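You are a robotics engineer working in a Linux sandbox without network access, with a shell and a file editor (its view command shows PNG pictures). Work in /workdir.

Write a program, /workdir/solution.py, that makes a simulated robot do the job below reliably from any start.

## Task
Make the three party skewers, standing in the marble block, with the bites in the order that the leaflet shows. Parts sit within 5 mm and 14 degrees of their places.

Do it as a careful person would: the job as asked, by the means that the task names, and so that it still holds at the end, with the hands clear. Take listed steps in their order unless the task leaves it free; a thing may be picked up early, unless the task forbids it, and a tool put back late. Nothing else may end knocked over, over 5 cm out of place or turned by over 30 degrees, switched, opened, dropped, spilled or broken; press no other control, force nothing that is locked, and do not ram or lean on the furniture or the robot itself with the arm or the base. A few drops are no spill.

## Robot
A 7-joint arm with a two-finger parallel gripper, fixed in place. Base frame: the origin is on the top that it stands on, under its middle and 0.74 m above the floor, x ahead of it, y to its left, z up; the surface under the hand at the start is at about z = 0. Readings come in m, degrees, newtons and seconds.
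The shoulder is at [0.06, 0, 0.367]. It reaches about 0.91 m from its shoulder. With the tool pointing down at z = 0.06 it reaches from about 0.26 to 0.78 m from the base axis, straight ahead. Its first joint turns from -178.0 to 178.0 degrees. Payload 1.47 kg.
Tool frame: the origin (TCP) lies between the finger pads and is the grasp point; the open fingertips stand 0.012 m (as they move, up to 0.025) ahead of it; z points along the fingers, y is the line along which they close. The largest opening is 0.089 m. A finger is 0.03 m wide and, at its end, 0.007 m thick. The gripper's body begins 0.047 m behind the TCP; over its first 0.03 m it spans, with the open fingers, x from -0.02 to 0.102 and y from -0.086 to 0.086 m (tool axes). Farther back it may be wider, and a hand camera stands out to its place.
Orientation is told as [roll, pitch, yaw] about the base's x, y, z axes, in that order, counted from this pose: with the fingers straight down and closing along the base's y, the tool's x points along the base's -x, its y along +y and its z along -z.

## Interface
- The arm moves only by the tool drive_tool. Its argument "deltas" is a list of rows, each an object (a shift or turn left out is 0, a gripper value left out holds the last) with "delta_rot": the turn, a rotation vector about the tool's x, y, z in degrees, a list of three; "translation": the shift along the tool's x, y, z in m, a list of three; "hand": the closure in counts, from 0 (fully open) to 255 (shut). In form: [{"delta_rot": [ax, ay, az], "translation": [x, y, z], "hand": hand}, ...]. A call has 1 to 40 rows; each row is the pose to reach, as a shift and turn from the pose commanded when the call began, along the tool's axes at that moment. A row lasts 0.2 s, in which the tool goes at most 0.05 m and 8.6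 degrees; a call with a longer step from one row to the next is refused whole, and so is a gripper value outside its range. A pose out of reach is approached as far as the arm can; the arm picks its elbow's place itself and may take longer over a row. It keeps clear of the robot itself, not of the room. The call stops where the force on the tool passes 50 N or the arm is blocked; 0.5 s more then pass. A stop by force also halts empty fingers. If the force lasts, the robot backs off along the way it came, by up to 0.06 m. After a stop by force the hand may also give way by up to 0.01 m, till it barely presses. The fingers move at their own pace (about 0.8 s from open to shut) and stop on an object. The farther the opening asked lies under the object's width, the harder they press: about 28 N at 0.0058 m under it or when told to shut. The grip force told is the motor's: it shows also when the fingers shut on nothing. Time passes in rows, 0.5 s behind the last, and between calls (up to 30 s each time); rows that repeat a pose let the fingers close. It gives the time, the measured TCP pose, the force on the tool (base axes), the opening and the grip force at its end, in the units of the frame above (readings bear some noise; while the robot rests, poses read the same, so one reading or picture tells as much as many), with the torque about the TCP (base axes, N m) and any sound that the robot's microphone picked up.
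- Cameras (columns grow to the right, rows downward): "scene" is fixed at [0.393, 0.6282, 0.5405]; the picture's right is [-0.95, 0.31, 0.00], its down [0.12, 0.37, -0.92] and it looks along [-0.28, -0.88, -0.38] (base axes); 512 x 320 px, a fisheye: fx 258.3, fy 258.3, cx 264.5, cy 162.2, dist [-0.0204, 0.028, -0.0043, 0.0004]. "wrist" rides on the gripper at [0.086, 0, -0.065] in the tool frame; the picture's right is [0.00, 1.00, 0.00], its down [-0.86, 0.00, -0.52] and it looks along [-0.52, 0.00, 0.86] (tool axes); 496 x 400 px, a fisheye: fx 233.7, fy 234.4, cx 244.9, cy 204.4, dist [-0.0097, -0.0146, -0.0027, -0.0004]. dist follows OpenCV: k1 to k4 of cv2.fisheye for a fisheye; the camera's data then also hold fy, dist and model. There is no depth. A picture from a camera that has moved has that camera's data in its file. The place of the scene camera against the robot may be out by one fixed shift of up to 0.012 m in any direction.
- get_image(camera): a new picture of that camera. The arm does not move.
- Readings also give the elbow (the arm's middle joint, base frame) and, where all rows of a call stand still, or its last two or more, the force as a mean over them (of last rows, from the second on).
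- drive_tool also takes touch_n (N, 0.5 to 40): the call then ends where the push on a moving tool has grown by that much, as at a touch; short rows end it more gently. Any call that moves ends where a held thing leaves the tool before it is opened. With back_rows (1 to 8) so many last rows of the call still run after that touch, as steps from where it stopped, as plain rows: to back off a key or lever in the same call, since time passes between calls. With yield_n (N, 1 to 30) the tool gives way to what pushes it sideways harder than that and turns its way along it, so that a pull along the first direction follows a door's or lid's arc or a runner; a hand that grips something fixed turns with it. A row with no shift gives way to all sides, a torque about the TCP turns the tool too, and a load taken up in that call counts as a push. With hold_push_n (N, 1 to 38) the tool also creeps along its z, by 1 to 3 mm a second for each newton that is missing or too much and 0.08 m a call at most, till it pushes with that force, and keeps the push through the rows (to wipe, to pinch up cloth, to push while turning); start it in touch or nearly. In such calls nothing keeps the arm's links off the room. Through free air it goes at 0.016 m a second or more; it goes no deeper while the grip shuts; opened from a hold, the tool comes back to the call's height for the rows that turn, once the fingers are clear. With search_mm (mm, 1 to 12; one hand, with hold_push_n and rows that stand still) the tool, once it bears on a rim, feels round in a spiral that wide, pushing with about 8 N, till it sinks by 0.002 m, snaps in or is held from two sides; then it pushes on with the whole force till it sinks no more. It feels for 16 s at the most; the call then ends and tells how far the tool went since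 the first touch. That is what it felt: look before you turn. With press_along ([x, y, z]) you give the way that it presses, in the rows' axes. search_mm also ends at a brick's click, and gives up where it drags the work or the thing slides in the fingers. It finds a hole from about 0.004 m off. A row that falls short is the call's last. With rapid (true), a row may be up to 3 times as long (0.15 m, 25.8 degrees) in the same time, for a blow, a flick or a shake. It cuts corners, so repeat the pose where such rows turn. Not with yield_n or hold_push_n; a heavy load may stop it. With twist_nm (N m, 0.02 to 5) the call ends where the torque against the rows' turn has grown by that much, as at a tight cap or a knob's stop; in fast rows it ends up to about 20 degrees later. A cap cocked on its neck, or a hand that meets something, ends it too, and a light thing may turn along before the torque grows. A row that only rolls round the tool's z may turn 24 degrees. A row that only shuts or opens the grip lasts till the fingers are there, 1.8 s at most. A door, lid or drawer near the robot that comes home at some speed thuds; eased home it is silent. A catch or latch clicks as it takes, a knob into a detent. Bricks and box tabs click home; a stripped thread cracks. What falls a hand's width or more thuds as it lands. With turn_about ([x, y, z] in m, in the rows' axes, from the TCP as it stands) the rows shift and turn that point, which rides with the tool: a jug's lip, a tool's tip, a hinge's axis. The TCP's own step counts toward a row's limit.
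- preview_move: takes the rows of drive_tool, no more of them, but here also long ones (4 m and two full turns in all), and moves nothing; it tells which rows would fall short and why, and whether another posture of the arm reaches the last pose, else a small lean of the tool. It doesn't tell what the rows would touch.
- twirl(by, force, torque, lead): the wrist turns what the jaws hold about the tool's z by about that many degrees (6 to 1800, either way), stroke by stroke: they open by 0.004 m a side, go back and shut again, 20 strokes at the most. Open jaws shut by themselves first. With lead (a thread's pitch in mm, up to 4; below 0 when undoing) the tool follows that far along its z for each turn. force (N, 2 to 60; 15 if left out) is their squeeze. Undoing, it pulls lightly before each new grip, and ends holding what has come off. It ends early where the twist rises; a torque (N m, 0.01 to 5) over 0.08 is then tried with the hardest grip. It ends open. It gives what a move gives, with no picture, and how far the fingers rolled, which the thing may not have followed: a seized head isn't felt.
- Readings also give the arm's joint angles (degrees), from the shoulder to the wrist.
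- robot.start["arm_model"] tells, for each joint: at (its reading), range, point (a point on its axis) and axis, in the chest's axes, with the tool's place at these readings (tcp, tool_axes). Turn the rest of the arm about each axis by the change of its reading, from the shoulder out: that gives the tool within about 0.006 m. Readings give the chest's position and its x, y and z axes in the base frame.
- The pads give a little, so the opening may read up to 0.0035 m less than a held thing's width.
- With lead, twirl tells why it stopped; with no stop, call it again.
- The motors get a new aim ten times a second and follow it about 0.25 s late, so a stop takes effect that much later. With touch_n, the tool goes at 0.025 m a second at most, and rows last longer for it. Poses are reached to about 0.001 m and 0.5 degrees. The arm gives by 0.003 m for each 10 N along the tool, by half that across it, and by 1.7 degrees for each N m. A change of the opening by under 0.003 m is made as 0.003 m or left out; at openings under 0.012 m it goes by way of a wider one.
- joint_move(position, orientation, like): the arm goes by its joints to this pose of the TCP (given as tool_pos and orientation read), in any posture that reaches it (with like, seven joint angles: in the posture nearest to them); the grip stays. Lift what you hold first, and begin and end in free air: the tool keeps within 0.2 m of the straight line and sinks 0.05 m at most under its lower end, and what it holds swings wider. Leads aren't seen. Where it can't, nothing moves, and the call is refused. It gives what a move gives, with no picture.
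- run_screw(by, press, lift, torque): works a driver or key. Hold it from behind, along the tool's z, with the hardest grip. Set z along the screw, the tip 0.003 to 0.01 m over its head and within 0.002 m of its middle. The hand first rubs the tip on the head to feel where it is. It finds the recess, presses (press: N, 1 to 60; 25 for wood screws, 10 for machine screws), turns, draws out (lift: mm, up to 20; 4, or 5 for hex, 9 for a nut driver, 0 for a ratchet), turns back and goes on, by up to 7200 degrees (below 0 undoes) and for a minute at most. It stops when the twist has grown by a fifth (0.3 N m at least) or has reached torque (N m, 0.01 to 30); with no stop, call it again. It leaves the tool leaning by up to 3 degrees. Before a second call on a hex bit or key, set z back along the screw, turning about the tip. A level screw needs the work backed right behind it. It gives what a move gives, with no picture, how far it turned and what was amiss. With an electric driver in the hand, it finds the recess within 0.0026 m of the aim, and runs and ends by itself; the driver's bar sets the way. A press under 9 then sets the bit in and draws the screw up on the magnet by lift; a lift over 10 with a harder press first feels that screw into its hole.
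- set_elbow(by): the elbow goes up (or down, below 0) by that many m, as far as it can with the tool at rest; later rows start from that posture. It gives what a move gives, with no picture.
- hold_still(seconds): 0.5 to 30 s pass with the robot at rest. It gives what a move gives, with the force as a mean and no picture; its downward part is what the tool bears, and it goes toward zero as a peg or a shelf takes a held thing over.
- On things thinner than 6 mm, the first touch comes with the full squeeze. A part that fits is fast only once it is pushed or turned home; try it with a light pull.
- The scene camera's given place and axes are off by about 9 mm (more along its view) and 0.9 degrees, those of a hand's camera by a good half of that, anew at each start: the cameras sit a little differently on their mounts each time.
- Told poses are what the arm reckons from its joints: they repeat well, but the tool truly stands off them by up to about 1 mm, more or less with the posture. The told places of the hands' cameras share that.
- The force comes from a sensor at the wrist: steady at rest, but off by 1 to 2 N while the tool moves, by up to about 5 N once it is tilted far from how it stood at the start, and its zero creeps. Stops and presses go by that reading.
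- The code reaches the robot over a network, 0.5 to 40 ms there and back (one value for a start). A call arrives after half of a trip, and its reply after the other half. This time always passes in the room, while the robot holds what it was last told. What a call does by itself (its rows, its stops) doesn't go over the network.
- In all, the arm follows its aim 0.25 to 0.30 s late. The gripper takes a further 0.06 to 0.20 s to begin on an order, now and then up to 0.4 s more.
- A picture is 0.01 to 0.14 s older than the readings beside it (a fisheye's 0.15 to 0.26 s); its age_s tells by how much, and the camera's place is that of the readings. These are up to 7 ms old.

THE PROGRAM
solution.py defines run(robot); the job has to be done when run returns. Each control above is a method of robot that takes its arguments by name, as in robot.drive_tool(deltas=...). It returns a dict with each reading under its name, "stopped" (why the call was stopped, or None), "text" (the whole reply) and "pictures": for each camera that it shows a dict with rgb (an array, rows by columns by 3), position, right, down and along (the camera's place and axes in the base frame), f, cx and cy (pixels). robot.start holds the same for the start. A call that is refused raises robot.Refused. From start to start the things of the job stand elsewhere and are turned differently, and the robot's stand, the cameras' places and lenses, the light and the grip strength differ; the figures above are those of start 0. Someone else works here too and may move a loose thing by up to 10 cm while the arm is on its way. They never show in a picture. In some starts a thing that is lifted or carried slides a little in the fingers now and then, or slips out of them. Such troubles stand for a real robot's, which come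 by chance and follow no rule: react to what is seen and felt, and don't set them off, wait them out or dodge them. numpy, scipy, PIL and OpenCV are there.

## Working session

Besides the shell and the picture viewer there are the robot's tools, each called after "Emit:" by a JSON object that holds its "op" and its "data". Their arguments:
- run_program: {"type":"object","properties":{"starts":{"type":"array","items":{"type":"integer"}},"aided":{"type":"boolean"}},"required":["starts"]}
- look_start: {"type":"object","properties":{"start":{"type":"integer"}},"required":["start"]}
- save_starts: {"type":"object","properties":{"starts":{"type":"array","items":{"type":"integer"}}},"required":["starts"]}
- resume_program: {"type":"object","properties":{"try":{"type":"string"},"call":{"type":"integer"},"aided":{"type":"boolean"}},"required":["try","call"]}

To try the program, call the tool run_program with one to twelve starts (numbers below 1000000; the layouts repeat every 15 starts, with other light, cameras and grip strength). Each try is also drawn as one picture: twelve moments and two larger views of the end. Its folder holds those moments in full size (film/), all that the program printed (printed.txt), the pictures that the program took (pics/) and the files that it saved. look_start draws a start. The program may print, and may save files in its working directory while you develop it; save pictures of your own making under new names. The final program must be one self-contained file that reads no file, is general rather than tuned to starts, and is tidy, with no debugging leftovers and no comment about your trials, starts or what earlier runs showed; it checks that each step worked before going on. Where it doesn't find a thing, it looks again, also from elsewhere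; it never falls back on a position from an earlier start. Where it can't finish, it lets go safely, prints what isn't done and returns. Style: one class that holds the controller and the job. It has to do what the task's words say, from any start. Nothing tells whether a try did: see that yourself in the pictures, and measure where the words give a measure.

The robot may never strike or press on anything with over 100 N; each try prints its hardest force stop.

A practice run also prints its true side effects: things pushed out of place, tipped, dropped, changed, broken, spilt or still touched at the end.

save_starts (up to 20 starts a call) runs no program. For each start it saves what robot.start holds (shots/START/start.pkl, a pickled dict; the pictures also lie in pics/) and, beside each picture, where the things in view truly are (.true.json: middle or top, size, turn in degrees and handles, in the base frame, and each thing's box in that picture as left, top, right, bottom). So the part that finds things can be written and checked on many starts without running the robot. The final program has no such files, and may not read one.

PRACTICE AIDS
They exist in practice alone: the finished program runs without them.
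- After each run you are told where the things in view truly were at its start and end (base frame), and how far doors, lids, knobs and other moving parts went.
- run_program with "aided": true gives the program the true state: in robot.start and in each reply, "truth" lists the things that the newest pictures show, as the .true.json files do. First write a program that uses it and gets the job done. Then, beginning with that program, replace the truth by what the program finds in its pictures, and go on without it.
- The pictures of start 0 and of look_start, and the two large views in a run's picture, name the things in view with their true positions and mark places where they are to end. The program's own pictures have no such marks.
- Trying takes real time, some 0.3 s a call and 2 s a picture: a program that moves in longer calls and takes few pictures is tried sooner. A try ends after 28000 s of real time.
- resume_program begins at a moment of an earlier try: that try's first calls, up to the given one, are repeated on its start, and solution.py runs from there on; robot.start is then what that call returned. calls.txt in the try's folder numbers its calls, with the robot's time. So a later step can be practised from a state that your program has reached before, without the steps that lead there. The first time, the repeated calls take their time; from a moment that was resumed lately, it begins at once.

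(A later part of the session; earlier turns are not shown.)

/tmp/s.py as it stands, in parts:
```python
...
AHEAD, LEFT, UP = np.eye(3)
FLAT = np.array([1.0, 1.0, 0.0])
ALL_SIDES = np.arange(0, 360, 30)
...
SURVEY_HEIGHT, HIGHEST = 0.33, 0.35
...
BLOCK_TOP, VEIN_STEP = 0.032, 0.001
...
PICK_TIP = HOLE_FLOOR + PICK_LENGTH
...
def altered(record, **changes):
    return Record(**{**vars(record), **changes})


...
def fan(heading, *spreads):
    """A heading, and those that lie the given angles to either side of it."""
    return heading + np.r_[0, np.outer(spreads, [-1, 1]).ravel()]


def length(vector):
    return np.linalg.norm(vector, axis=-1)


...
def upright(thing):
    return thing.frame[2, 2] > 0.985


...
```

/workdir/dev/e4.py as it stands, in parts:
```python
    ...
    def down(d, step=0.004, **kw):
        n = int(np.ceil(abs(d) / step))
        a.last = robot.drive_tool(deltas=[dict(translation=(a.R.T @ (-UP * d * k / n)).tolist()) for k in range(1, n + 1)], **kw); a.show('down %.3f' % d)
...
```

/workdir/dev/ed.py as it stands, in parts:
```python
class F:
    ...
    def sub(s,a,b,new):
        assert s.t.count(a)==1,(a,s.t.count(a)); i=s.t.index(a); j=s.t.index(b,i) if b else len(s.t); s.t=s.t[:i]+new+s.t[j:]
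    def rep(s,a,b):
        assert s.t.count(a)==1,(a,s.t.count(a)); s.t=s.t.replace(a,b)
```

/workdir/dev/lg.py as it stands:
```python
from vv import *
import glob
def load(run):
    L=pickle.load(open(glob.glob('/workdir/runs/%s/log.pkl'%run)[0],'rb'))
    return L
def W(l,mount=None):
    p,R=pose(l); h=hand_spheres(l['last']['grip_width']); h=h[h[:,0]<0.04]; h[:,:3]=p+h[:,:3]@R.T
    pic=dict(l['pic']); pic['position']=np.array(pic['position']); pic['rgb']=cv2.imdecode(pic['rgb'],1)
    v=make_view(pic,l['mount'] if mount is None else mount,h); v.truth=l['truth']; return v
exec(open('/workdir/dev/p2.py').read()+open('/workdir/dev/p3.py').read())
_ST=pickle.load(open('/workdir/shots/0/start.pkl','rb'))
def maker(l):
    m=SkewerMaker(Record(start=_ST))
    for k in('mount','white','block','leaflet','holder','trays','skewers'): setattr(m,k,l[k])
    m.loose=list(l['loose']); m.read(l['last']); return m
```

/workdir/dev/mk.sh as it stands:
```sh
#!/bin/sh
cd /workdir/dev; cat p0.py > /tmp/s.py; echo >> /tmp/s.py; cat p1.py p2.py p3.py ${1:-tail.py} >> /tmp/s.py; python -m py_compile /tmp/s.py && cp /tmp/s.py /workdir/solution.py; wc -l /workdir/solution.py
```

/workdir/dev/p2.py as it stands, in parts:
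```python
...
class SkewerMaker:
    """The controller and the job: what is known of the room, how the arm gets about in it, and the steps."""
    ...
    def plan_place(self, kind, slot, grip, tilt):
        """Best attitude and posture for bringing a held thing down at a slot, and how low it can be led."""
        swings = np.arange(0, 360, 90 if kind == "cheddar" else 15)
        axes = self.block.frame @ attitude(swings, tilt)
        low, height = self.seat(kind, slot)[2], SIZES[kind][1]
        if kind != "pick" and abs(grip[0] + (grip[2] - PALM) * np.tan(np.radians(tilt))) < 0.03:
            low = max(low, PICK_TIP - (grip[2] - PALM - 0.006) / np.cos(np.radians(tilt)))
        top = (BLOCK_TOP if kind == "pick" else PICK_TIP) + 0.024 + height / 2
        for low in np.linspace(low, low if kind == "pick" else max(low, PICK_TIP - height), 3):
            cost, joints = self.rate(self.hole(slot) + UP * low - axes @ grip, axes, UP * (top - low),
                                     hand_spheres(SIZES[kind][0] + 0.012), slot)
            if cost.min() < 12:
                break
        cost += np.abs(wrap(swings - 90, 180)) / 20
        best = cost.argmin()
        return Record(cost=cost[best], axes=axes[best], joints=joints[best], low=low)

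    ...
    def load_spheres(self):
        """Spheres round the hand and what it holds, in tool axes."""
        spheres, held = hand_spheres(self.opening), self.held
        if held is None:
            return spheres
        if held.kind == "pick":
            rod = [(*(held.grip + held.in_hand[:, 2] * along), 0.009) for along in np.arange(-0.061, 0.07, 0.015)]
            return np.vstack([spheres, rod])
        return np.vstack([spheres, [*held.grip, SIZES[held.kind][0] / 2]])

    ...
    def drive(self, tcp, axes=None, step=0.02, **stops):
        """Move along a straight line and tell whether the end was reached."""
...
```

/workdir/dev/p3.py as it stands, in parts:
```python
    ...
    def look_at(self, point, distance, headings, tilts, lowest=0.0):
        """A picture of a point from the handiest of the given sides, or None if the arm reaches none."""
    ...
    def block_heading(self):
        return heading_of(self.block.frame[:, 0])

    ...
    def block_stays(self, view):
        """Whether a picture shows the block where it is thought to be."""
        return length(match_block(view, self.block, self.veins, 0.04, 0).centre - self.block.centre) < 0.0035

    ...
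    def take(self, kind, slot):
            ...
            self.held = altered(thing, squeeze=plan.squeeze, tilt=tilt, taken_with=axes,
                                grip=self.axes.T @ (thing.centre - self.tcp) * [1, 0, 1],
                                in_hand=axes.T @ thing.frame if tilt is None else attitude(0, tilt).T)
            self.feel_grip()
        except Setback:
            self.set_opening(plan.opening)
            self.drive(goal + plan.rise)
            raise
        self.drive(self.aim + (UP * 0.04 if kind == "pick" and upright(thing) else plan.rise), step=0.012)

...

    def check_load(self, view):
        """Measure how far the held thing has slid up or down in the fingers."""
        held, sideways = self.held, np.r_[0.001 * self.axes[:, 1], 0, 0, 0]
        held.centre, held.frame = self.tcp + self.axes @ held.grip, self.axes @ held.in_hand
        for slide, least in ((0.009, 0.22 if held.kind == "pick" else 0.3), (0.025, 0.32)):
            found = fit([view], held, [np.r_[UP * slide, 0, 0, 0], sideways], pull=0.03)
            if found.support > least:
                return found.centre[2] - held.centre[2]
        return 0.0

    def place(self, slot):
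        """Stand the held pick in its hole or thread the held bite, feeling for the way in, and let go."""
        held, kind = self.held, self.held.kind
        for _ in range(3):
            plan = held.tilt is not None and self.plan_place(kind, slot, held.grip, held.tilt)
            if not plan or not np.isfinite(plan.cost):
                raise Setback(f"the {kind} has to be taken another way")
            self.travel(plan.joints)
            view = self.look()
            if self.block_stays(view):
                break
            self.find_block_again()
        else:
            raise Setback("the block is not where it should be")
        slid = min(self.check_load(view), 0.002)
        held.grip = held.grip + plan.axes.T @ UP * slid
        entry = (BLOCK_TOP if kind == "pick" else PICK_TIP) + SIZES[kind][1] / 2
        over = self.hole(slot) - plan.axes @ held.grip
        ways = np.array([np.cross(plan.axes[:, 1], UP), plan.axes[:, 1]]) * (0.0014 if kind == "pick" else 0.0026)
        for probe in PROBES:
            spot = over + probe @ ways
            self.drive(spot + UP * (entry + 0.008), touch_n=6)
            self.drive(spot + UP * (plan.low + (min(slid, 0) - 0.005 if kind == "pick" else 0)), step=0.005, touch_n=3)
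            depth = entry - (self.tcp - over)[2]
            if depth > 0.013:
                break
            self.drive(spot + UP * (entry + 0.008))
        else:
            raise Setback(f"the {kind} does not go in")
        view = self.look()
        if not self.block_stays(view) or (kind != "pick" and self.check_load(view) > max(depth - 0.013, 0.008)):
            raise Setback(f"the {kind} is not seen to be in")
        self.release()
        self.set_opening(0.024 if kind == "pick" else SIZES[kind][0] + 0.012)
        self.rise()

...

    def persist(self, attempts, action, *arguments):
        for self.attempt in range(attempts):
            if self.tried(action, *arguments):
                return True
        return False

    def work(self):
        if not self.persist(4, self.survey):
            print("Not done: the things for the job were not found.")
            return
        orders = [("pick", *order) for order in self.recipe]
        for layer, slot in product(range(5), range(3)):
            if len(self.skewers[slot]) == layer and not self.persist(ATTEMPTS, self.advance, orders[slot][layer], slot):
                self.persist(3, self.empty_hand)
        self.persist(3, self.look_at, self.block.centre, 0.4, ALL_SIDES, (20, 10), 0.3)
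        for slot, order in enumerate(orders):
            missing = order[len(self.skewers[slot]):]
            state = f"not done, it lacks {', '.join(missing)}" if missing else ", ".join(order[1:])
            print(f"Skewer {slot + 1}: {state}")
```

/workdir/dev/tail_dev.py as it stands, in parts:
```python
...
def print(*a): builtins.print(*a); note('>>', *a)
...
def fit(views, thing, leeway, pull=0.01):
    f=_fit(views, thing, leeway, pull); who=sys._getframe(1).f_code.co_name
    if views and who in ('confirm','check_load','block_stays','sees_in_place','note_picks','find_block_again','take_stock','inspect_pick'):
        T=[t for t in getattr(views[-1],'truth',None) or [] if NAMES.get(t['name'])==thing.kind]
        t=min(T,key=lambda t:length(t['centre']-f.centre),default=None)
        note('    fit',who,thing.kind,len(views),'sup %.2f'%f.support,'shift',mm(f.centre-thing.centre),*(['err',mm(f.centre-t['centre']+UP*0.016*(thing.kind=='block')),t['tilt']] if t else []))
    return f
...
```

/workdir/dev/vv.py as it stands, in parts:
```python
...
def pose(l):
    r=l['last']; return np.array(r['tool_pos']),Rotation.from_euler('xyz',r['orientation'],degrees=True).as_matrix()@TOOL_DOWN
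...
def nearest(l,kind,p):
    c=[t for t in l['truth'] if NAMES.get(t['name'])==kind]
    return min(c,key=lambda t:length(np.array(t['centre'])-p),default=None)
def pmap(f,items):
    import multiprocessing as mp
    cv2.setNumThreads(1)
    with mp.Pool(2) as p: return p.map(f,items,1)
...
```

```bash
cd /workdir/dev && cat t_slide.py; cat ed.py; cat rep2.py; cat brief.py; ls /workdir/runs | tail -12
```

```text
from lg import *
def job(run):
    L=load(run); out=[]
    for i,l in enumerate(L):
        h=l['held']
        if l['tag']=='place' and h and h.kind=='pick' and L[i-1]['tag']!='place' and l['truth']:
            p,R=pose(l); v=W(l); c=p+R@h.grip; t=nearest(l,'pick',c)
            if t is None or length((t['centre']-c)*FLAT)>0.02: continue
            side=np.r_[0.001*R[:,1],0,0,0]; row=[]
            for g in (0,-0.018):
                f=fit([v],altered(h,centre=c+UP*g,frame=R@h.in_hand),[np.r_[UP*0.01,0,0,0],side],pull=0.02); row+=[1000*(f.centre[2]-c[2]),f.support]
            out.append((run,i,h.tilt,1000*(t['centre'][2]-c[2]),*row))
    return out
runs=[d.split('/')[-2] for d in sorted(glob.glob('/workdir/runs/02[1-8]*/log.pkl'))]
R=sum(pmap(job,runs),[]); print(len(R))
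for r in R:
    if abs(r[3])>2 or r[7]>r[5]-0.04 or abs(r[4]-r[3])>4: print('%s %d tilt %d true %.1f | near %.1f %.2f | far %.1f %.2f'%r)
class F:
    def __init__(s,n): s.n=n; s.t=open(n).read()
    def __enter__(s): return s
    def __exit__(s,e,*a):
        if e is None: open(s.n,'w').write(s.t)
    def sub(s,a,b,new):
        assert s.t.count(a)==1,(a,s.t.count(a)); i=s.t.index(a); j=s.t.index(b,i) if b else len(s.t); s.t=s.t[:i]+new+s.t[j:]
    def rep(s,a,b):
        assert s.t.count(a)==1,(a,s.t.count(a)); s.t=s.t.replace(a,b)
import sys,glob,re
for d in sorted(glob.glob('/workdir/runs/%s*'%sys.argv[1])):
    try: T=open(d+'/out.txt').read().split('\n')
    except FileNotFoundError: continue
    print('==',d.split('/')[-1],T[-2][:40],end=''); last=''
    for i,l in enumerate(T):
        s=l.strip(); w=s.split()
        if s.startswith('STEP') and w[3]=='0': step=s; fresh=True
        if s.startswith('DROP') or s.startswith('>> Setback') and fresh:
            print('\n',i,step[5:-2],'DROP' if s.startswith('DROP') else s[12:60],end=': '); fresh=False; skip=s.startswith('DROP'); continue
        if s.startswith('inspected') and 'None' not in w[1]: last='%s/%s'%(re.search(r'lean (\d+)',s).group(1),re.search(r'err (\[.*?\]|None) (\w+)',s).group(2))
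        if s.startswith('plan') and not fresh: print('<%s %s>'%(last,re.sub(r'.*?\] ','',s,count=1).replace('array','').replace(' ','')),end=' ')
        if s.startswith('SET DOWN'): print('SETDOWN',end=' ')
        if s.startswith('>> Setback'):
            if not skip: print('[%d %s]'%(i,re.sub(r'the (%s) '%'|'.join('pick cheddar salami cucumber tomato mozzarella olive'.split()),'',s[12:70])),end=' ')
            skip=False
        if 'REFUSED' in s or 'Error' in s or 'blocked' in s or 'passed' in s: print('{%s}'%s[:70],end=' ')
    print()
import sys,glob,re
T=open(glob.glob('/workdir/runs/%s/out.txt'%sys.argv[1])[0]).read().split('\n')
a,b=int(sys.argv[2]),int(sys.argv[3]); looks=[]
for i,l in enumerate(T[a:b],a):
    s=l.strip()
    if s.startswith('look'): looks.append(s.split()[1]); tag=s.split()[2]; call=s.split()[4]; continue
    if s.startswith('fit') and len(sys.argv)<5 or s.startswith('doubt') and len(sys.argv)<6 or 'changed by as' in s: continue
    if looks: print('   looks',looks[0],'-',looks[-1],tag,'call',call); looks=[]
    print(i,re.sub(r' +',' ',s).replace('array','')[:170])
027_start207
027_start212
027_start213
027_start214
028_start215
028_start216
028_start217
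028_start218
028_start219
028_start220
028_start221
028_start222
```

```bash
cd /workdir/dev && cp p2.py old/p2_028.py && cp p3.py old/p3_028.py && python - <<'E'
from ed import F
with F('p3.py') as f:
    f.sub('    def check_load(self, view):','    def place(self, slot):','''    def check_load(self, view, far):
        """How far the held thing has slid up in the fingers: a little either way, or by about `far` if that shows."""
        held = self.held
        centre, frame = self.tcp + self.axes @ held.grip, self.axes @ held.in_hand
        leeway = np.c_[[0.01 * UP, 0.001 * self.axes[:, 1]], np.zeros((2, 3))]
        near, off = (fit([view], altered(held, centre=centre + UP * shift, frame=frame), leeway, pull=0.025)
                     for shift in (0, far))
        least = 0.22 if held.kind == "pick" else 0.3
        found = off if off.support > max(near.support, least) + 0.06 else near
        return found.centre[2] - centre[2] if found.support > least else 0.0

''')
    f.rep('slid = min(self.check_load(view), 0.002)','slid = min(self.check_load(view, -0.018 if kind == "pick" else 0), 0.002)')
    f.rep('''        if not self.block_stays(view) or (kind != "pick" and self.check_load(view) > max(depth - 0.013, 0.008)):
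''','''        pushed_back = kind != "pick" and self.check_load(view, 0.018) > max(depth - 0.013, 0.008)
        if pushed_back or not self.block_stays(view):
''')
    f.rep('(UP * 0.04 if kind == "pick" and upright(thing) else plan.rise)','(UP * 0.055 if kind == "pick" and upright(thing) else plan.rise)')
    f.rep('''        self.persist(3, self.look_at, self.block.centre, 0.4, ALL_SIDES, (20, 10), 0.3)
''','''        self.persist(3, self.withdraw)
''')
    f.rep('''    def persist(self, attempts''','''    def withdraw(self):
        """Take the hand well clear of the skewers."""
        sides = self.block_heading() + np.r_[fan(90, 20), fan(-90, 20)]
        if self.look_at(self.block.centre + UP * 0.08, 0.33, sides, (-10, 0, 10), PICK_TIP + 0.11) is None:
            self.drive(self.aim * FLAT + UP * SURVEY_HEIGHT)

    def persist(self, attempts''')
with F('p2.py') as f:
    f.rep('top = (BLOCK_TOP if kind == "pick" else PICK_TIP) + 0.024 + height / 2','top = (BLOCK_TOP + 0.04 if kind == "pick" else PICK_TIP + 0.024) + height / 2')
    f.rep('"""Spheres round the hand and what it holds, in tool axes."""','"""Spheres round the hand and what it holds, in tool axes, with room for a pick to slide down."""')
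    f.rep('np.arange(-0.061, 0.07, 0.015)','np.arange(-0.086, 0.07, 0.0149)')
E
cat lg.py; cat > t_slide2.py <<'E'
from lg import *
def job(run):
    L=load(run); out=[]
    for i,l in enumerate(L):
        h=l['held']
        if l['tag']=='place' and h and l['truth']:
            second=L[i-1]['tag']=='place'
            if second and h.kind=='pick': continue
            p,R=pose(l); v=W(l); c=p+R@h.grip; t=nearest(l,h.kind,c)
            if t is None or length((t['centre']-c)*FLAT)>0.02: continue
            me=Record(held=h,tcp=p,axes=R)
            s=SkewerMaker.check_load(me,v,0.018 if second else -0.018 if h.kind=='pick' else 0)
            out.append((run,i,h.kind,second,h.tilt,1000*(t['centre'][2]-c[2]),1000*s))
    return out
runs=[d.split('/')[-2] for d in sorted(glob.glob('/workdir/runs/02[5-8]*/log.pkl'))]
R=sum(pmap(job,runs),[]); print(len(R))
for r in R:
    if abs(r[5])>3 or abs(r[6]-r[5])>3: print('%s %d %s second=%s tilt %d true %.1f est %.1f'%r)
E
./mk.sh tail_dev.py
```

```text
from vv import *
import glob
def load(run):
    L=pickle.load(open(glob.glob('/workdir/runs/%s/log.pkl'%run)[0],'rb'))
    return L
def W(l,mount=None):
    p,R=pose(l); h=hand_spheres(l['last']['grip_width']); h=h[h[:,0]<0.04]; h[:,:3]=p+h[:,:3]@R.T
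    pic=dict(l['pic']); pic['position']=np.array(pic['position']); pic['rgb']=cv2.imdecode(pic['rgb'],1)
    v=make_view(pic,l['mount'] if mount is None else mount,h); v.truth=l['truth']; return v
exec(open('/workdir/dev/p2.py').read()+open('/workdir/dev/p3.py').read())
_ST=pickle.load(open('/workdir/shots/0/start.pkl','rb'))
def maker(l):
    m=SkewerMaker(Record(start=_ST))
    for k in('mount','white','block','leaflet','holder','trays','skewers'): setattr(m,k,l[k])
    m.loose=list(l['loose']); m.read(l['last']); return m
1648 /workdir/solution.py
```

```bash
cd /workdir/dev && time python t_slide2.py
```

```text
334
025_start201 41 cucumber second=False tilt 30 true -0.2 est -3.6
025_start201 42 cucumber second=True tilt 30 true 3.9 est 0.1
025_start201 51 salami second=False tilt 30 true 0.1 est -3.9
025_start201 52 salami second=True tilt 30 true 3.0 est -1.4
025_start201 97 mozzarella second=False tilt 30 true -0.1 est -3.2
025_start201 98 mozzarella second=True tilt 30 true 3.6 est -1.9
025_start201 132 tomato second=True tilt 30 true 2.5 est -1.0
025_start201 154 mozzarella second=False tilt 30 true 0.2 est -2.9
025_start201 155 mozzarella second=True tilt 30 true 3.3 est -0.8
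025_start201 171 olive second=False tilt 38 true -0.1 est -4.4
025_start201 172 olive second=True tilt 38 true 4.9 est 0.0
025_start201 183 tomato second=False tilt 65 true -0.6 est -4.3
025_start201 184 tomato second=True tilt 65 true 3.8 est -0.4
025_start203 142 pick second=False tilt 64 true -1.4 est 8.1
025_start203 148 pick second=False tilt 20 true -27.4 est -3.1
025_start204 116 salami second=False tilt 30 true 0.3 est -5.2
025_start204 117 salami second=True tilt 30 true 3.8 est -1.2
025_start204 182 mozzarella second=True tilt 30 true 2.0 est -1.2
026_start203 98 pick second=False tilt 64 true 0.3 est -6.3
026_start205 78 mozzarella second=False tilt 45 true 0.7 est -8.2
026_start205 79 mozzarella second=True tilt 45 true 7.7 est -1.5
026_start205 153 olive second=False tilt 68 true 0.0 est -3.6
026_start205 154 olive second=True tilt 68 true 4.4 est -1.1
026_start205 181 tomato second=False tilt 38 true 1.4 est -4.3
026_start205 182 tomato second=True tilt 38 true 6.0 est 0.0
026_start205 204 olive second=False tilt 70 true 1.3 est -3.2
026_start205 205 olive second=True tilt 70 true 4.3 est 0.1
026_start207 161 mozzarella second=False tilt 30 true 0.4 est -5.0
026_start207 162 mozzarella second=True tilt 30 true 4.0 est 1.3
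026_start207 221 tomato second=False tilt 40 true 1.1 est -9.7
026_start207 222 tomato second=True tilt 40 true 9.5 est -1.3
027_start203 62 pick second=False tilt 64 true 0.2 est 8.8
027_start203 68 pick second=False tilt 20 true -30.4 est 0.0
027_start213 28 pick second=False tilt 48 true -1.0 est -6.7
028_start215 27 pick second=False tilt 0 true -21.9 est -22.2
028_start215 91 cucumber second=True tilt -30 true -0.4 est 16.1
028_start215 101 mozzarella second=True tilt 30 true 3.7 est 0.1
028_start215 107 olive second=True tilt 30 true 0.9 est -2.3
028_start217 63 salami second=False tilt 30 true 0.5 est -4.5
028_start217 64 salami second=True tilt 30 true 2.8 est -0.5
028_start218 63 salami second=False tilt 30 true 0.2 est -3.6
028_start218 64 salami second=True tilt 30 true 3.5 est -0.3
028_start219 51 mozzarella second=False tilt 30 true -0.4 est -3.6
028_start219 52 mozzarella second=True tilt 30 true 3.8 est -2.0
028_start219 69 tomato second=False tilt 30 true -0.1 est -3.1
028_start219 70 tomato second=True tilt 30 true 3.4 est -0.9
028_start219 81 mozzarella second=False tilt 30 true 0.4 est -4.0
028_start219 82 mozzarella second=True tilt 30 true 3.5 est -0.5
028_start219 93 tomato second=False tilt 30 true -0.4 est -3.8
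028_start219 94 tomato second=True tilt 30 true 3.8 est 0.3
028_start220 21 pick second=False tilt 0 true -0.1 est 3.0
028_start220 58 cheddar second=False tilt 53 true 0.6 est -3.9
028_start220 59 cheddar second=True tilt 53 true 4.6 est 1.5
028_start220 76 salami second=False tilt 30 true -0.4 est -4.1
028_start220 77 salami second=True tilt 30 true 4.8 est -1.6
028_start220 83 tomato second=True tilt 30 true 1.5 est -2.0
028_start220 94 mozzarella second=False tilt 30 true 0.2 est -4.0
028_start220 95 mozzarella second=True tilt 30 true 3.6 est -0.6
028_start221 27 pick second=False tilt 0 true -0.3 est 3.6
028_start221 51 mozzarella second=False tilt 30 true 0.5 est -3.0
028_start221 70 tomato second=True tilt 30 true 2.4 est -0.9
028_start221 82 mozzarella second=True tilt 30 true 2.0 est -1.5
028_start221 88 olive second=True tilt 30 true -1.0 est -4.0
028_start222 49 cheddar second=False tilt 30 true -0.0 est 3.2
028_start222 56 mozzarella second=True tilt 30 true -1.8 est 2.7
028_start222 73 tomato second=False tilt 30 true 0.5 est 3.8
028_start222 85 mozzarella second=False tilt 30 true 0.2 est 4.2
real	0m31.189s
user	0m58.933s
sys	0m1.961s
```

Emit:
{"op": "run_program", "data": {"starts": [215,223,224,225], "aided": true}}

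```text
start 215: the program ran to its end; ended at 658 s after 486 calls; force stops 0; side effects: none; picture: runs/029_start215/film.png
truly, at the start (base frame, m): marble block middle [0.471, -0.07, 0.016], turned -44.0 degrees; party pick middle [0.317, 0.216, 0.074], turned -41.0 degrees; cucumber chunk middle [0.249, 0.049, 0.012], turned -41.0 degrees; mozzarella pearl middle [0.636, -0.289, 0.015], turned -42.0 degrees; pierced tomato middle [0.685, -0.333, 0.016], turned -42.0 degrees; queen olive middle [0.587, -0.245, 0.015], turned -42.0 degrees; party pick middle [0.362, 0.177, 0.074], turned -41.0 degrees; salami chunk middle [0.298, 0.006, 0.012], turned -41.0 degrees; cheddar cube middle [0.2, 0.093, 0.014], turned -41.0 degrees; cucumber chunk middle [0.355, 0.069, 0.012], turned -41.0 degrees; pierced tomato middle [0.648, -0.178, 0.016], turned -42.0 degrees; party pick middle [0.407, 0.137, 0.074], turned -41.0 degrees; cheddar cube middle [0.305, 0.113, 0.014], turned -41.0 degrees; salami chunk middle [0.256, 0.157, 0.012], turned -41.0 degrees; mozzarella pearl middle [0.746, -0.266, 0.015], turned -42.0 degrees; queen olive middle [0.697, -0.222, 0.015], turned -42.0 degrees
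truly, at the end (base frame, m): marble block middle [0.471, -0.07, 0.016], turned -44.0 degrees; cucumber chunk middle [0.471, -0.07, 0.092], turned -11.0 degrees; mozzarella pearl middle [0.42, -0.022, 0.075], turned -135.0 degrees; pierced tomato middle [0.47, -0.07, 0.112], turned -130.0 degrees; queen olive middle [0.42, -0.022, 0.12], turned -147.0 degrees; party pick middle [0.471, -0.07, 0.078], turned -116.0 degrees; salami chunk middle [0.47, -0.07, 0.056], turned 50.0 degrees; cheddar cube middle [0.47, -0.07, 0.074], turned 46.0 degrees; cucumber chunk middle [0.42, -0.021, 0.056], turned -65.0 degrees; pierced tomato middle [0.42, -0.022, 0.098], turned -97.0 degrees; cheddar cube middle [0.521, -0.119, 0.058], turned 46.0 degrees; salami chunk middle [0.521, -0.119, 0.076], turned 35.0 degrees; mozzarella pearl middle [0.521, -0.118, 0.095], turned -145.0 degrees; queen olive middle [0.522, -0.118, 0.117], turned -66.0 degrees; pick tray middle [0.295, 0.101, 0.009], turned -41.0 degrees; bite tray middle [0.667, -0.256, 0.006], turned -42.0 degrees
Setback: the pick is not in the fingers
Setback: the pick is not in the fingers
Skewer 1: cucumber, mozzarella, tomato, olive
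Skewer 2: salami, cheddar, cucumber, tomato
Skewer 3: cheddar, salami, mozzarella, olive

start 223: the program ran to its end; ended at 662 s after 465 calls; force stops 0; side effects: none; picture: runs/029_start223/film.png
truly, at the start (base frame, m): marble block middle [0.251, 0.359, 0.016], turned -87.0 degrees; party pick middle [0.374, 0.683, 0.074], turned -88.0 degrees; cucumber chunk middle [0.207, 0.617, 0.012], turned -88.0 degrees; mozzarella pearl middle [0.241, 0.082, 0.015], turned -81.0 degrees; pierced tomato middle [0.251, 0.017, 0.016], turned -81.0 degrees; queen olive middle [0.23, 0.147, 0.015], turned -81.0 degrees; party pick middle [0.377, 0.623, 0.074], turned -88.0 degrees; salami chunk middle [0.21, 0.551, 0.012], turned -88.0 degrees; cheddar cube middle [0.204, 0.683, 0.014], turned -88.0 degrees; cucumber chunk middle [0.295, 0.554, 0.012], turned -88.0 degrees; pierced tomato middle [0.319, 0.162, 0.016], turned -81.0 degrees; party pick middle [0.379, 0.564, 0.074], turned -88.0 degrees; cheddar cube middle [0.292, 0.62, 0.014], turned -88.0 degrees; salami chunk middle [0.289, 0.686, 0.012], turned -88.0 degrees; mozzarella pearl middle [0.34, 0.031, 0.015], turned -81.0 degrees; queen olive middle [0.329, 0.096, 0.015], turned -81.0 degrees
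truly, at the end (base frame, m): marble block middle [0.251, 0.359, 0.016], turned -87.0 degrees; cucumber chunk middle [0.25, 0.36, 0.092], turned -69.0 degrees; mozzarella pearl middle [0.247, 0.429, 0.075], turned -139.0 degrees; pierced tomato middle [0.25, 0.36, 0.112], turned -19.0 degrees; queen olive middle [0.246, 0.429, 0.12], turned 162.0 degrees; party pick middle [0.25, 0.359, 0.078], turned 4.0 degrees; salami chunk middle [0.25, 0.359, 0.056], turned 27.0 degrees; cheddar cube middle [0.25, 0.36, 0.074], turned 3.0 degrees; cucumber chunk middle [0.247, 0.429, 0.056], turned 5.0 degrees; pierced tomato middle [0.246, 0.429, 0.098], turned -150.0 degrees; cheddar cube middle [0.255, 0.289, 0.058], turned 3.0 degrees; salami chunk middle [0.254, 0.29, 0.076], turned -9.0 degrees; mozzarella pearl middle [0.254, 0.289, 0.095], turned -18.0 degrees; queen olive middle [0.255, 0.29, 0.117], turned -32.0 degrees; pick tray middle [0.277, 0.62, 0.009], turned -88.0 degrees; bite tray middle [0.285, 0.089, 0.006], turned -81.0 degrees
Setback: the salami is not where it was
Skewer 1: cucumber, mozzarella, tomato, olive
Skewer 2: salami, cheddar, cucumber, tomato
Skewer 3: cheddar, salami, mozzarella, olive

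start 224: the program ran to its end; ended at 619 s after 450 calls; force stops 0; side effects: none; picture: runs/029_start224/film.png
truly, at the start (base frame, m): marble block middle [0.46, -0.087, 0.016], turned -59.0 degrees; party pick middle [0.323, 0.221, 0.074], turned -48.0 degrees; cucumber chunk middle [0.238, 0.062, 0.012], turned -48.0 degrees; mozzarella pearl middle [0.629, -0.293, 0.015], turned -52.0 degrees; pierced tomato middle [0.67, -0.345, 0.016], turned -52.0 degrees; queen olive middle [0.589, -0.241, 0.015], turned -52.0 degrees; party pick middle [0.364, 0.176, 0.074], turned -48.0 degrees; salami chunk middle [0.283, 0.013, 0.012], turned -48.0 degrees; cheddar cube middle [0.194, 0.11, 0.014], turned -48.0 degrees; cucumber chunk middle [0.345, 0.07, 0.012], turned -48.0 degrees; pierced tomato middle [0.66, -0.186, 0.016], turned -52.0 degrees; party pick middle [0.404, 0.132, 0.074], turned -48.0 degrees; cheddar cube middle [0.301, 0.119, 0.014], turned -48.0 degrees; salami chunk middle [0.256, 0.168, 0.012], turned -48.0 degrees; mozzarella pearl middle [0.741, -0.29, 0.015], turned -52.0 degrees; queen olive middle [0.701, -0.238, 0.015], turned -52.0 degrees
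truly, at the end (base frame, m): marble block middle [0.46, -0.087, 0.016], turned -59.0 degrees; party pick middle [0.496, -0.148, 0.078], turned -66.0 degrees; cucumber chunk middle [0.46, -0.087, 0.092], turned -33.0 degrees; mozzarella pearl middle [0.423, -0.027, 0.075], turned -112.0 degrees; pierced tomato middle [0.46, -0.087, 0.112], turned -158.0 degrees; queen olive middle [0.424, -0.027, 0.12], turned -110.0 degrees; party pick middle [0.46, -0.087, 0.078], turned -113.0 degrees; salami chunk middle [0.459, -0.088, 0.056], turned 28.0 degrees; cheddar cube middle [0.459, -0.087, 0.074], turned -59.0 degrees; cucumber chunk middle [0.424, -0.028, 0.056], turned -91.0 degrees; pierced tomato middle [0.424, -0.028, 0.098], turned -124.0 degrees; cheddar cube middle [0.496, -0.148, 0.058], turned -59.0 degrees; salami chunk middle [0.496, -0.148, 0.076], turned -135.0 degrees; mozzarella pearl middle [0.496, -0.148, 0.095], turned -134.0 degrees; queen olive middle [0.496, -0.148, 0.117], turned -95.0 degrees; pick tray middle [0.29, 0.109, 0.009], turned -48.0 degrees
Skewer 1: cucumber, mozzarella, tomato, olive
Skewer 2: salami, cheddar, cucumber, tomato
Skewer 3: cheddar, salami, mozzarella, olive

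start 225: the program ran to its end; ended at 655 s after 464 calls; force stops 0; side effects: none; picture: runs/029_start225/film.png
truly, at the start (base frame, m): marble block middle [0.284, 0.358, 0.016], turned -101.0 degrees; party pick middle [0.389, 0.677, 0.074], turned -88.0 degrees; cucumber chunk middle [0.221, 0.612, 0.012], turned -88.0 degrees; mozzarella pearl middle [0.25, 0.082, 0.015], turned -89.0 degrees; pierced tomato middle [0.251, 0.016, 0.016], turned -89.0 degrees; queen olive middle [0.249, 0.148, 0.015], turned -89.0 degrees; party pick middle [0.391, 0.617, 0.074], turned -88.0 degrees; salami chunk middle [0.223, 0.546, 0.012], turned -88.0 degrees; cheddar cube middle [0.219, 0.677, 0.014], turned -88.0 degrees; cucumber chunk middle [0.308, 0.548, 0.012], turned -88.0 degrees; pierced tomato middle [0.339, 0.149, 0.016], turned -89.0 degrees; party pick middle [0.393, 0.557, 0.074], turned -88.0 degrees; cheddar cube middle [0.306, 0.614, 0.014], turned -88.0 degrees; salami chunk middle [0.304, 0.68, 0.012], turned -88.0 degrees; mozzarella pearl middle [0.341, 0.017, 0.015], turned -89.0 degrees; queen olive middle [0.34, 0.083, 0.015], turned -89.0 degrees
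truly, at the end (base frame, m): marble block middle [0.284, 0.358, 0.016], turned -101.0 degrees; cucumber chunk middle [0.284, 0.358, 0.092], turned -82.0 degrees; mozzarella pearl middle [0.297, 0.426, 0.075], turned -156.0 degrees; pierced tomato middle [0.284, 0.357, 0.112], turned -25.0 degrees; queen olive middle [0.297, 0.427, 0.12], turned -137.0 degrees; party pick middle [0.284, 0.358, 0.078], turned -10.0 degrees; salami chunk middle [0.285, 0.358, 0.056], turned 10.0 degrees; cheddar cube middle [0.285, 0.358, 0.074], turned -10.0 degrees; cucumber chunk middle [0.297, 0.426, 0.056], turned -23.0 degrees; pierced tomato middle [0.297, 0.427, 0.098], turned -151.0 degrees; party pick middle [0.297, 0.426, 0.078], turned -44.0 degrees; cheddar cube middle [0.27, 0.288, 0.058], turned -11.0 degrees; salami chunk middle [0.27, 0.289, 0.076], turned -23.0 degrees; mozzarella pearl middle [0.27, 0.289, 0.095], turned -43.0 degrees; queen olive middle [0.27, 0.288, 0.117], turned -54.0 degrees; pick tray middle [0.291, 0.614, 0.009], turned -88.0 degrees
Setback: the tomato is not where it was
Skewer 1: cucumber, mozzarella, tomato, olive
Skewer 2: salami, cheddar, cucumber, tomato
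Skewer 3: cheddar, salami, mozzarella, olive
```

```bash
cd /workdir/dev && python rep2.py 029; python brief.py 029_start215 30 130 f; echo; python rep2.py 028_start215
```

```text
== 029_start215 END 658.1 cpu 66.745820832
 44 pick 0 the pick is not in the fingers: <0/0 (0,'lean0',([0.,0.,57.]),0.2)> [62 is not in the fingers] <0/0 (0,'lean0',([0.,0.,57.]),0.7)> {!! REFUSED joint_move it found no way there; nothing moved {'position'} 
== 029_start223 END 662.5 cpu 75.00004266
 107 salami 1 the salami is not where it was: <0/0 (30,'lean30',([-7.,0.,22.5]),4.5)> 
== 029_start224 END 618.6 cpu 60.568008338
== 029_start225 END 654.6 cpu 68.585247504
 181 tomato 0 the tomato is not where it was: <0/0 (-30,'lean-30',([7.,0.,18.4]),5.9)> 
31 STEP pick 0 0
   looks 12 - 12 look_at_holder call 39
33 fit inspect_pick pick 1 sup 0.39 shift [-0.9 -0.5 0. ] err [-0.9 -1.1 0. ] 0
34 inspected 1 pick [0.4061 0.1359 0.074 ] like 1.00 sup 0.39 lean 0 err [-0.9 -1.1 0. ] 0
35 plan pick [0.4061 0.1359 0.074 ] (0, 'lean 0', ([ 0., 0., 57.]), 0.2)
   looks 13 - 13 take call 43
37 fit confirm pick 2 sup 0.46 shift [0.4 0. 0. ] err [-0.5 -1. 0. ] 0
38 fit confirm pick 1 sup 0.53 shift [0.3 0.2 0. ] err [-0.3 -0.8 0. ] 0
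   looks 14 - 14 take call 46
40 fit confirm pick 3 sup 0.49 shift [0. 0.1 0. ] err [-0.5 -0.9 0. ] 0
41 fit confirm pick 1 sup 0.53 shift [0.1 0.1 0. ] err [-0.4 -0.9 0. ] 0
42 grip 0.0 0.004 25.8
43 !! 48 70.9 stopped in row 6: the held thing left the tool; the commande [] [0.4067, 0.136, 0.1857] [0.2, 0.0, -0.7] 0.0 20.8
44 >> Setback: the pick is not in the fingers
45 STEP pick 0 1
   looks 15 - 15 look_at_holder call 53
47 fit note_picks pick 1 sup 0.45 shift [-0.5 0.4 0. ] err [-0.5 -1.1 0. ] 0
48 fit note_picks pick 1 sup 0.45 shift [-0.1 1.4 0. ] err [-0.1 -0.5 0. ] 0
49 fit note_picks pick 1 sup 0.50 shift [-0.2 1.1 0. ] err [-0.3 -0.1 0. ] 0
   looks 16 - 16 look_at_holder call 56
51 fit inspect_pick pick 1 sup 0.38 shift [0.1 0.1 0. ] err [-0.5 -1. 0. ] 0
52 inspected 1 pick [0.4065 0.136 0.074 ] like 1.00 sup 0.38 lean 0 err [-0.5 -1. 0. ] 0
53 plan pick [0.4065 0.136 0.074 ] (0, 'lean 0', ([ 0., 0., 57.]), 0.2)
   looks 17 - 17 take call 60
55 fit confirm pick 2 sup 0.45 shift [ 0.2 -0. 0. ] err [-0.3 -1. 0. ] 0
56 fit confirm pick 1 sup 0.53 shift [ 0.2 -0.3 0. ] err [-0.1 -1.3 0. ] 0
   looks 18 - 18 take call 63
58 fit confirm pick 3 sup 0.49 shift [-0.1 -0.1 0. ] err [-0.4 -1.1 0. ] 0
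59 fit confirm pick 1 sup 0.55 shift [ 0. -0. 0.] err [-0.4 -1.1 0. ] 0
60 grip 0.0 0.004 25.3
61 !! 65 89.8 stopped in row 6: the held thing left the tool; the commande [] [0.4067, 0.1357, 0.1861] [-0.3, 0.0, -0.2] 0.0 22.4
62 >> Setback: the pick is not in the fingers
63 STEP pick 0 2
   looks 19 - 19 look_at_holder call 70
65 fit note_picks pick 1 sup 0.40 shift [0.4 0.3 0. ] err [ 0.3 -1.2 0. ] 0
66 fit note_picks pick 1 sup 0.47 shift [0.3 1.4 0. ] err [ 0.2 -0.5 0. ] 0
67 fit note_picks pick 1 sup 0.51 shift [-0.3 0.8 0. ] err [-0.4 -0.5 0. ] 0
   looks 20 - 20 look_at_holder call 73
69 fit inspect_pick pick 1 sup 0.38 shift [-0.2 0.8 0. ] err [ 0.2 -0.4 0. ] 0
70 inspected 1 pick [0.4072 0.1366 0.074 ] like 1.00 sup 0.38 lean 0 err [ 0.2 -0.4 0. ] 0
71 plan pick [0.4072 0.1366 0.074 ] (0, 'lean 0', ([ 0., 0., 57.]), 0.7)
   looks 21 - 21 take call 77
73 fit confirm pick 2 sup 0.49 shift [ 0.1 -0.2 0. ] err [ 0.2 -0.6 0. ] 0
74 fit confirm pick 1 sup 0.59 shift [0. 0. 0.] err [ 0.3 -0.6 0. ] 0
   looks 22 - 22 take call 80
76 fit confirm pick 3 sup 0.51 shift [-0.2 -0. 0. ] err [ 0.1 -0.7 0. ] 0
77 fit confirm pick 1 sup 0.56 shift [-0.3 -0. 0. ] err [-0.2 -0.7 0. ] 0
78 grip 0.0 0.004 25.7
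   looks 23 - 25 sees_in_place call 96
83 fit sees_in_place pick 1 sup 0.49 shift [ 0.7 1.2 -0. ] err [ 0.3 -0. -0. ] 0
84 STEP pick 1 0
   looks 26 - 26 look_at_holder call 101
86 fit inspect_pick pick 1 sup 0.60 shift [-0.5 0.4 0. ] err [-0.3 -0.9 0. ] 0
87 inspected 1 pick [0.3617 0.1761 0.074 ] like 1.00 sup 0.60 lean 0 err [-0.3 -0.9 0. ] 0
88 plan pick [0.3617 0.1761 0.074 ] (0, 'lean 0', ([ 0., 0., 57.]), 0.3)
   looks 27 - 27 take call 105
90 fit confirm pick 2 sup 0.59 shift [-0. -0.2 0. ] err [-0.4 -1.2 0. ] 0
91 fit confirm pick 1 sup 0.59 shift [ 0. -0.1 0. ] err [-0.3 -1.3 0. ] 0
   looks 28 - 28 take call 108
93 fit confirm pick 3 sup 0.58 shift [-0. -0.1 0. ] err [-0.4 -1.3 0. ] 0
94 fit confirm pick 1 sup 0.58 shift [-0. -0.2 0. ] err [-0.4 -1.4 0. ] 0
95 grip 0.0 0.004 25.5
   looks 29 - 31 sees_in_place call 124
100 fit sees_in_place pick 1 sup 0.52 shift [ 0.9 -0.5 0.2] err [ 0.4 -1.1 0.2] 0
101 STEP pick 2 0
   looks 32 - 32 look_at_holder call 129
103 fit inspect_pick pick 1 sup 0.53 shift [ 0.1 -0.7 0. ] err [-0.3 -0.6 0. ] 0
104 inspected 1 pick [0.3167 0.2154 0.074 ] like 1.00 sup 0.53 lean 0 err [-0.3 -0.6 0. ] 0
105 plan pick [0.3167 0.2154 0.074 ] (0, 'lean 0', ([ 0., 0., 57.]), 0.4)
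   looks 33 - 33 take call 133
107 fit confirm pick 2 sup 0.54 shift [-0.2 -0.4 0. ] err [-0.5 -1. 0. ] 0
108 fit confirm pick 1 sup 0.55 shift [-0.1 -0. 0. ] err [-0.6 -1. 0. ] 0
   looks 34 - 34 take call 136
110 fit confirm pick 3 sup 0.53 shift [0. 0.1 0. ] err [-0.5 -0.9 0. ] 0
111 fit confirm pick 1 sup 0.53 shift [-0.1 0.1 0. ] err [-0.5 -0.8 0. ] 0
112 grip 0.0 0.004 25.4
   looks 35 - 37 sees_in_place call 151
117 fit sees_in_place pick 1 sup 0.52 shift [-0. -0.3 0.2] err [ 0.3 -1.4 0.2] 0
118 STEP cucumber 0 0
   looks 38 - 38 inspect_bite call 156
120 inspected 1 cucumber [0.3542 0.0685 0.012 ] like 0.64 sup 0.68 lean 0 err [ 0.2 -0.5 0. ] 0 shade 0.98
121 plan cucumber [0.3542 0.0685 0.012 ] (30, 'lean 30', ([-7. , 0. , 22.5]), 6.5)
   looks 39 - 39 take call 160
123 fit confirm cucumber 2 sup 0.72 shift [ 0.1 -0. 0. ] err [ 0.3 -0.5 0. ] 0
124 fit confirm cucumber 1 sup 0.75 shift [ 0.1 -0.1 0. ] err [ 0.4 -0.6 0. ] 0
   looks 40 - 40 take call 163
126 fit confirm cucumber 3 sup 0.72 shift [ 0.1 -0. 0. ] err [ 0.4 -0.5 0. ] 0
127 fit confirm cucumber 1 sup 0.73 shift [0.1 0.1 0. ] err [ 0.5 -0.4 0. ] 0
128 grip 0.0292 0.0316 6.8

== 028_start215 END 765.9 cpu 97.59037308
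 92 pick 2 the pick does not go in: SETDOWN <0/0 (0,'lean0',([0.,0.,57.]),0.1)> {!! REFUSED joint_move it found no way there; nothing moved {'position'} 
 276 mozzarella 2 the mozzarella is not where it was: <0/0 (30,'lean30',([-7.,0.,19.]),4.6)> 
```

View /workdir/runs/029_start215/film.png

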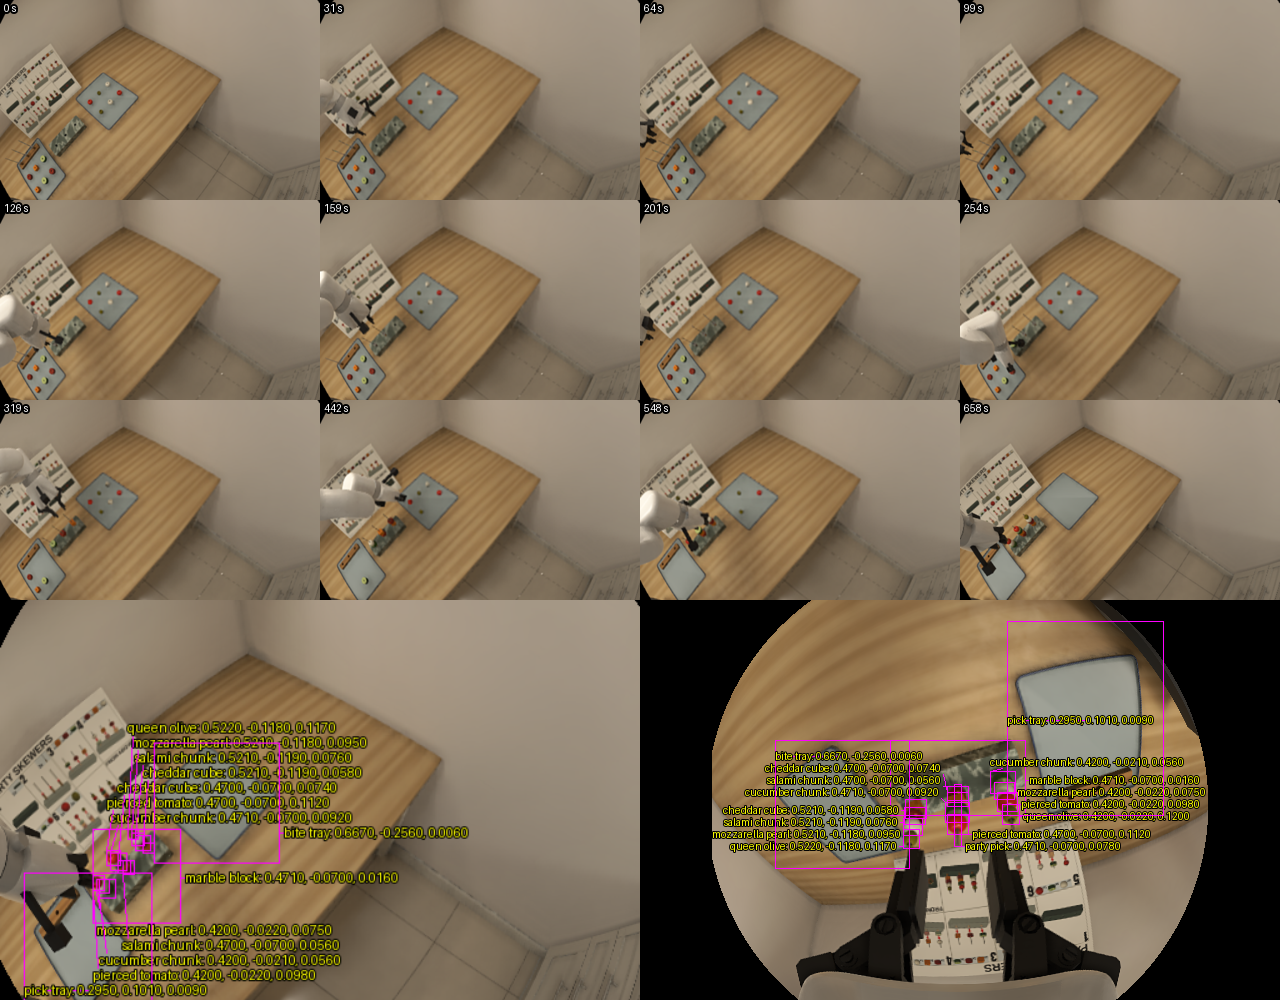

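```bash
cd /workdir/runs && grep -l "left the tool" */out.txt | while read f; do if ! grep -q "^ *DROP" $f; then echo $f; grep -B3 "left the tool" $f | grep -E "left the tool|grip|STEP" | cut -c1-170; fi; done | head -80; sed -n 44,56p 029_start215/calls.txt | cut -c1-400
```

```text
017_start111/out.txt
   grip t 117.3 true-believed world [0.2 0.2 0. ] tool [ 0.1 -0.3  0. ] tilt 0 yaw 1.0 w 0.0308 4.5 z 0.012
   !! 118.9 stopped in row 6: the held thing left the tool; the commanded pose is now the measured one [] [0.2393, 0.3279, 0.0875] [-0.6, 0.2, 0.9] 0.0289 0.0
017_start116/out.txt
   grip t 51.3 true-believed world [ 0.2 -0.4  0.4] tool [-0.4  0.2 -0.4] tilt 0 yaw -49.0 w 0.0037 25.5 z 0.074
   !! 52.9 stopped in row 5: the held thing left the tool; the commanded pose is now the measured one [] [0.4004, 0.1462, 0.1701] [0.3, -0.2, -0.1] 0.0 22.7
021_start200/out.txt
   !! 240 322.5 stopped in row 4: the held thing left the tool; the commande [] [0.2166, 0.1144, 0.0744] [-1.0, -0.5, -0.3] 0.0209 0.0
021_start206/out.txt
   !! 184 236.1 stopped in row 6: the held thing left the tool; the commande [] [0.3253, 0.0967, 0.088] [-0.1, -0.2, 0.0] 0.0208 0.1
021_start208/out.txt
   !! 324 419.1 the held thing left the tool; the commanded pose is now the  ['heard: thud'] [0.2709, 0.4185, 0.2325] [0.7, -0.6, 2.8] 0.0289 0.0
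023_start211/out.txt
   !! 168 257.4 stopped in row 1: the held thing left the tool; the commande [] [0.2941, 0.0769, 0.0352] [0.4, 0.2, 0.2] 0.0275 5.0
   grip 0.0292 0.0292 16.8
   !! 332 509.5 stopped in row 3: the held thing left the tool; the commande [] [0.2207, 0.1271, 0.057] [0.9, 0.2, 0.2] 0.0292 0.0
028_start217/out.txt
   grip 0.0292 0.0312 5.2
   !! 131 175.3 the held thing left the tool; the commanded pose is now the  [] [0.518, 0.0966, 0.2795] [0.7, 0.1, 2.5] 0.0299 3.2
028_start220/out.txt
   grip 0.0205 0.0228 6.1
   !! 182 256.5 stopped in row 7: the held thing left the tool; the commande [] [0.3012, 0.1605, 0.0878] [-1.0, 0.4, -0.6] 0.0195 0.2
029_start215/out.txt
   grip 0.0 0.004 25.8
   !! 48 70.9 stopped in row 6: the held thing left the tool; the commande [] [0.4067, 0.136, 0.1857] [0.2, 0.0, -0.7] 0.0 20.8
   grip 0.0 0.004 25.3
   !! 65 89.8 stopped in row 6: the held thing left the tool; the commande [] [0.4067, 0.1357, 0.1861] [-0.3, 0.0, -0.2] 0.0 22.4
44 67.1 s drive_tool
45 68.2 s hold_still
46 68.2 s get_image
47 69.4 s drive_tool
48 70.9 s drive_tool
49 72.4 s hold_still
50 73.9 s drive_tool
51 75.4 s joint_move
52 76.4 s hold_still
53 76.4 s get_image
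54 77.7 s joint_move
55 78.7 s hold_still
56 78.7 s get_image
```

```bash
cd /workdir && cat > solution.py <<'E'
import numpy as np
def run(robot):
    s=robot.start; print(s['tool_pos'],s['ft_force'],s['wrist_torque'],s['grip_width'],s['gripper_force'])
    r=robot.hold_still(seconds=0.5); print(r['tool_pos'],r['ft_force'],r['wrist_torque'],r['grip_width'],r['gripper_force'])
    for k in range(10):
        r=robot.drive_tool(deltas=[{'translation':[0,0,-0.006]}])
        t=[t for t in robot.get_image(camera='wrist')['truth'] if t['name']=='party pick']
        t=min(t,key=lambda t:np.linalg.norm(np.array(t['centre'])-r['tool_pos']))
        print(r['tool_pos'],r['ft_force'],r['wrist_torque'],r['grip_width'],r['gripper_force'],r['stopped'],t['centre'],t['tilt'])
E
```

```text
(no output)
```

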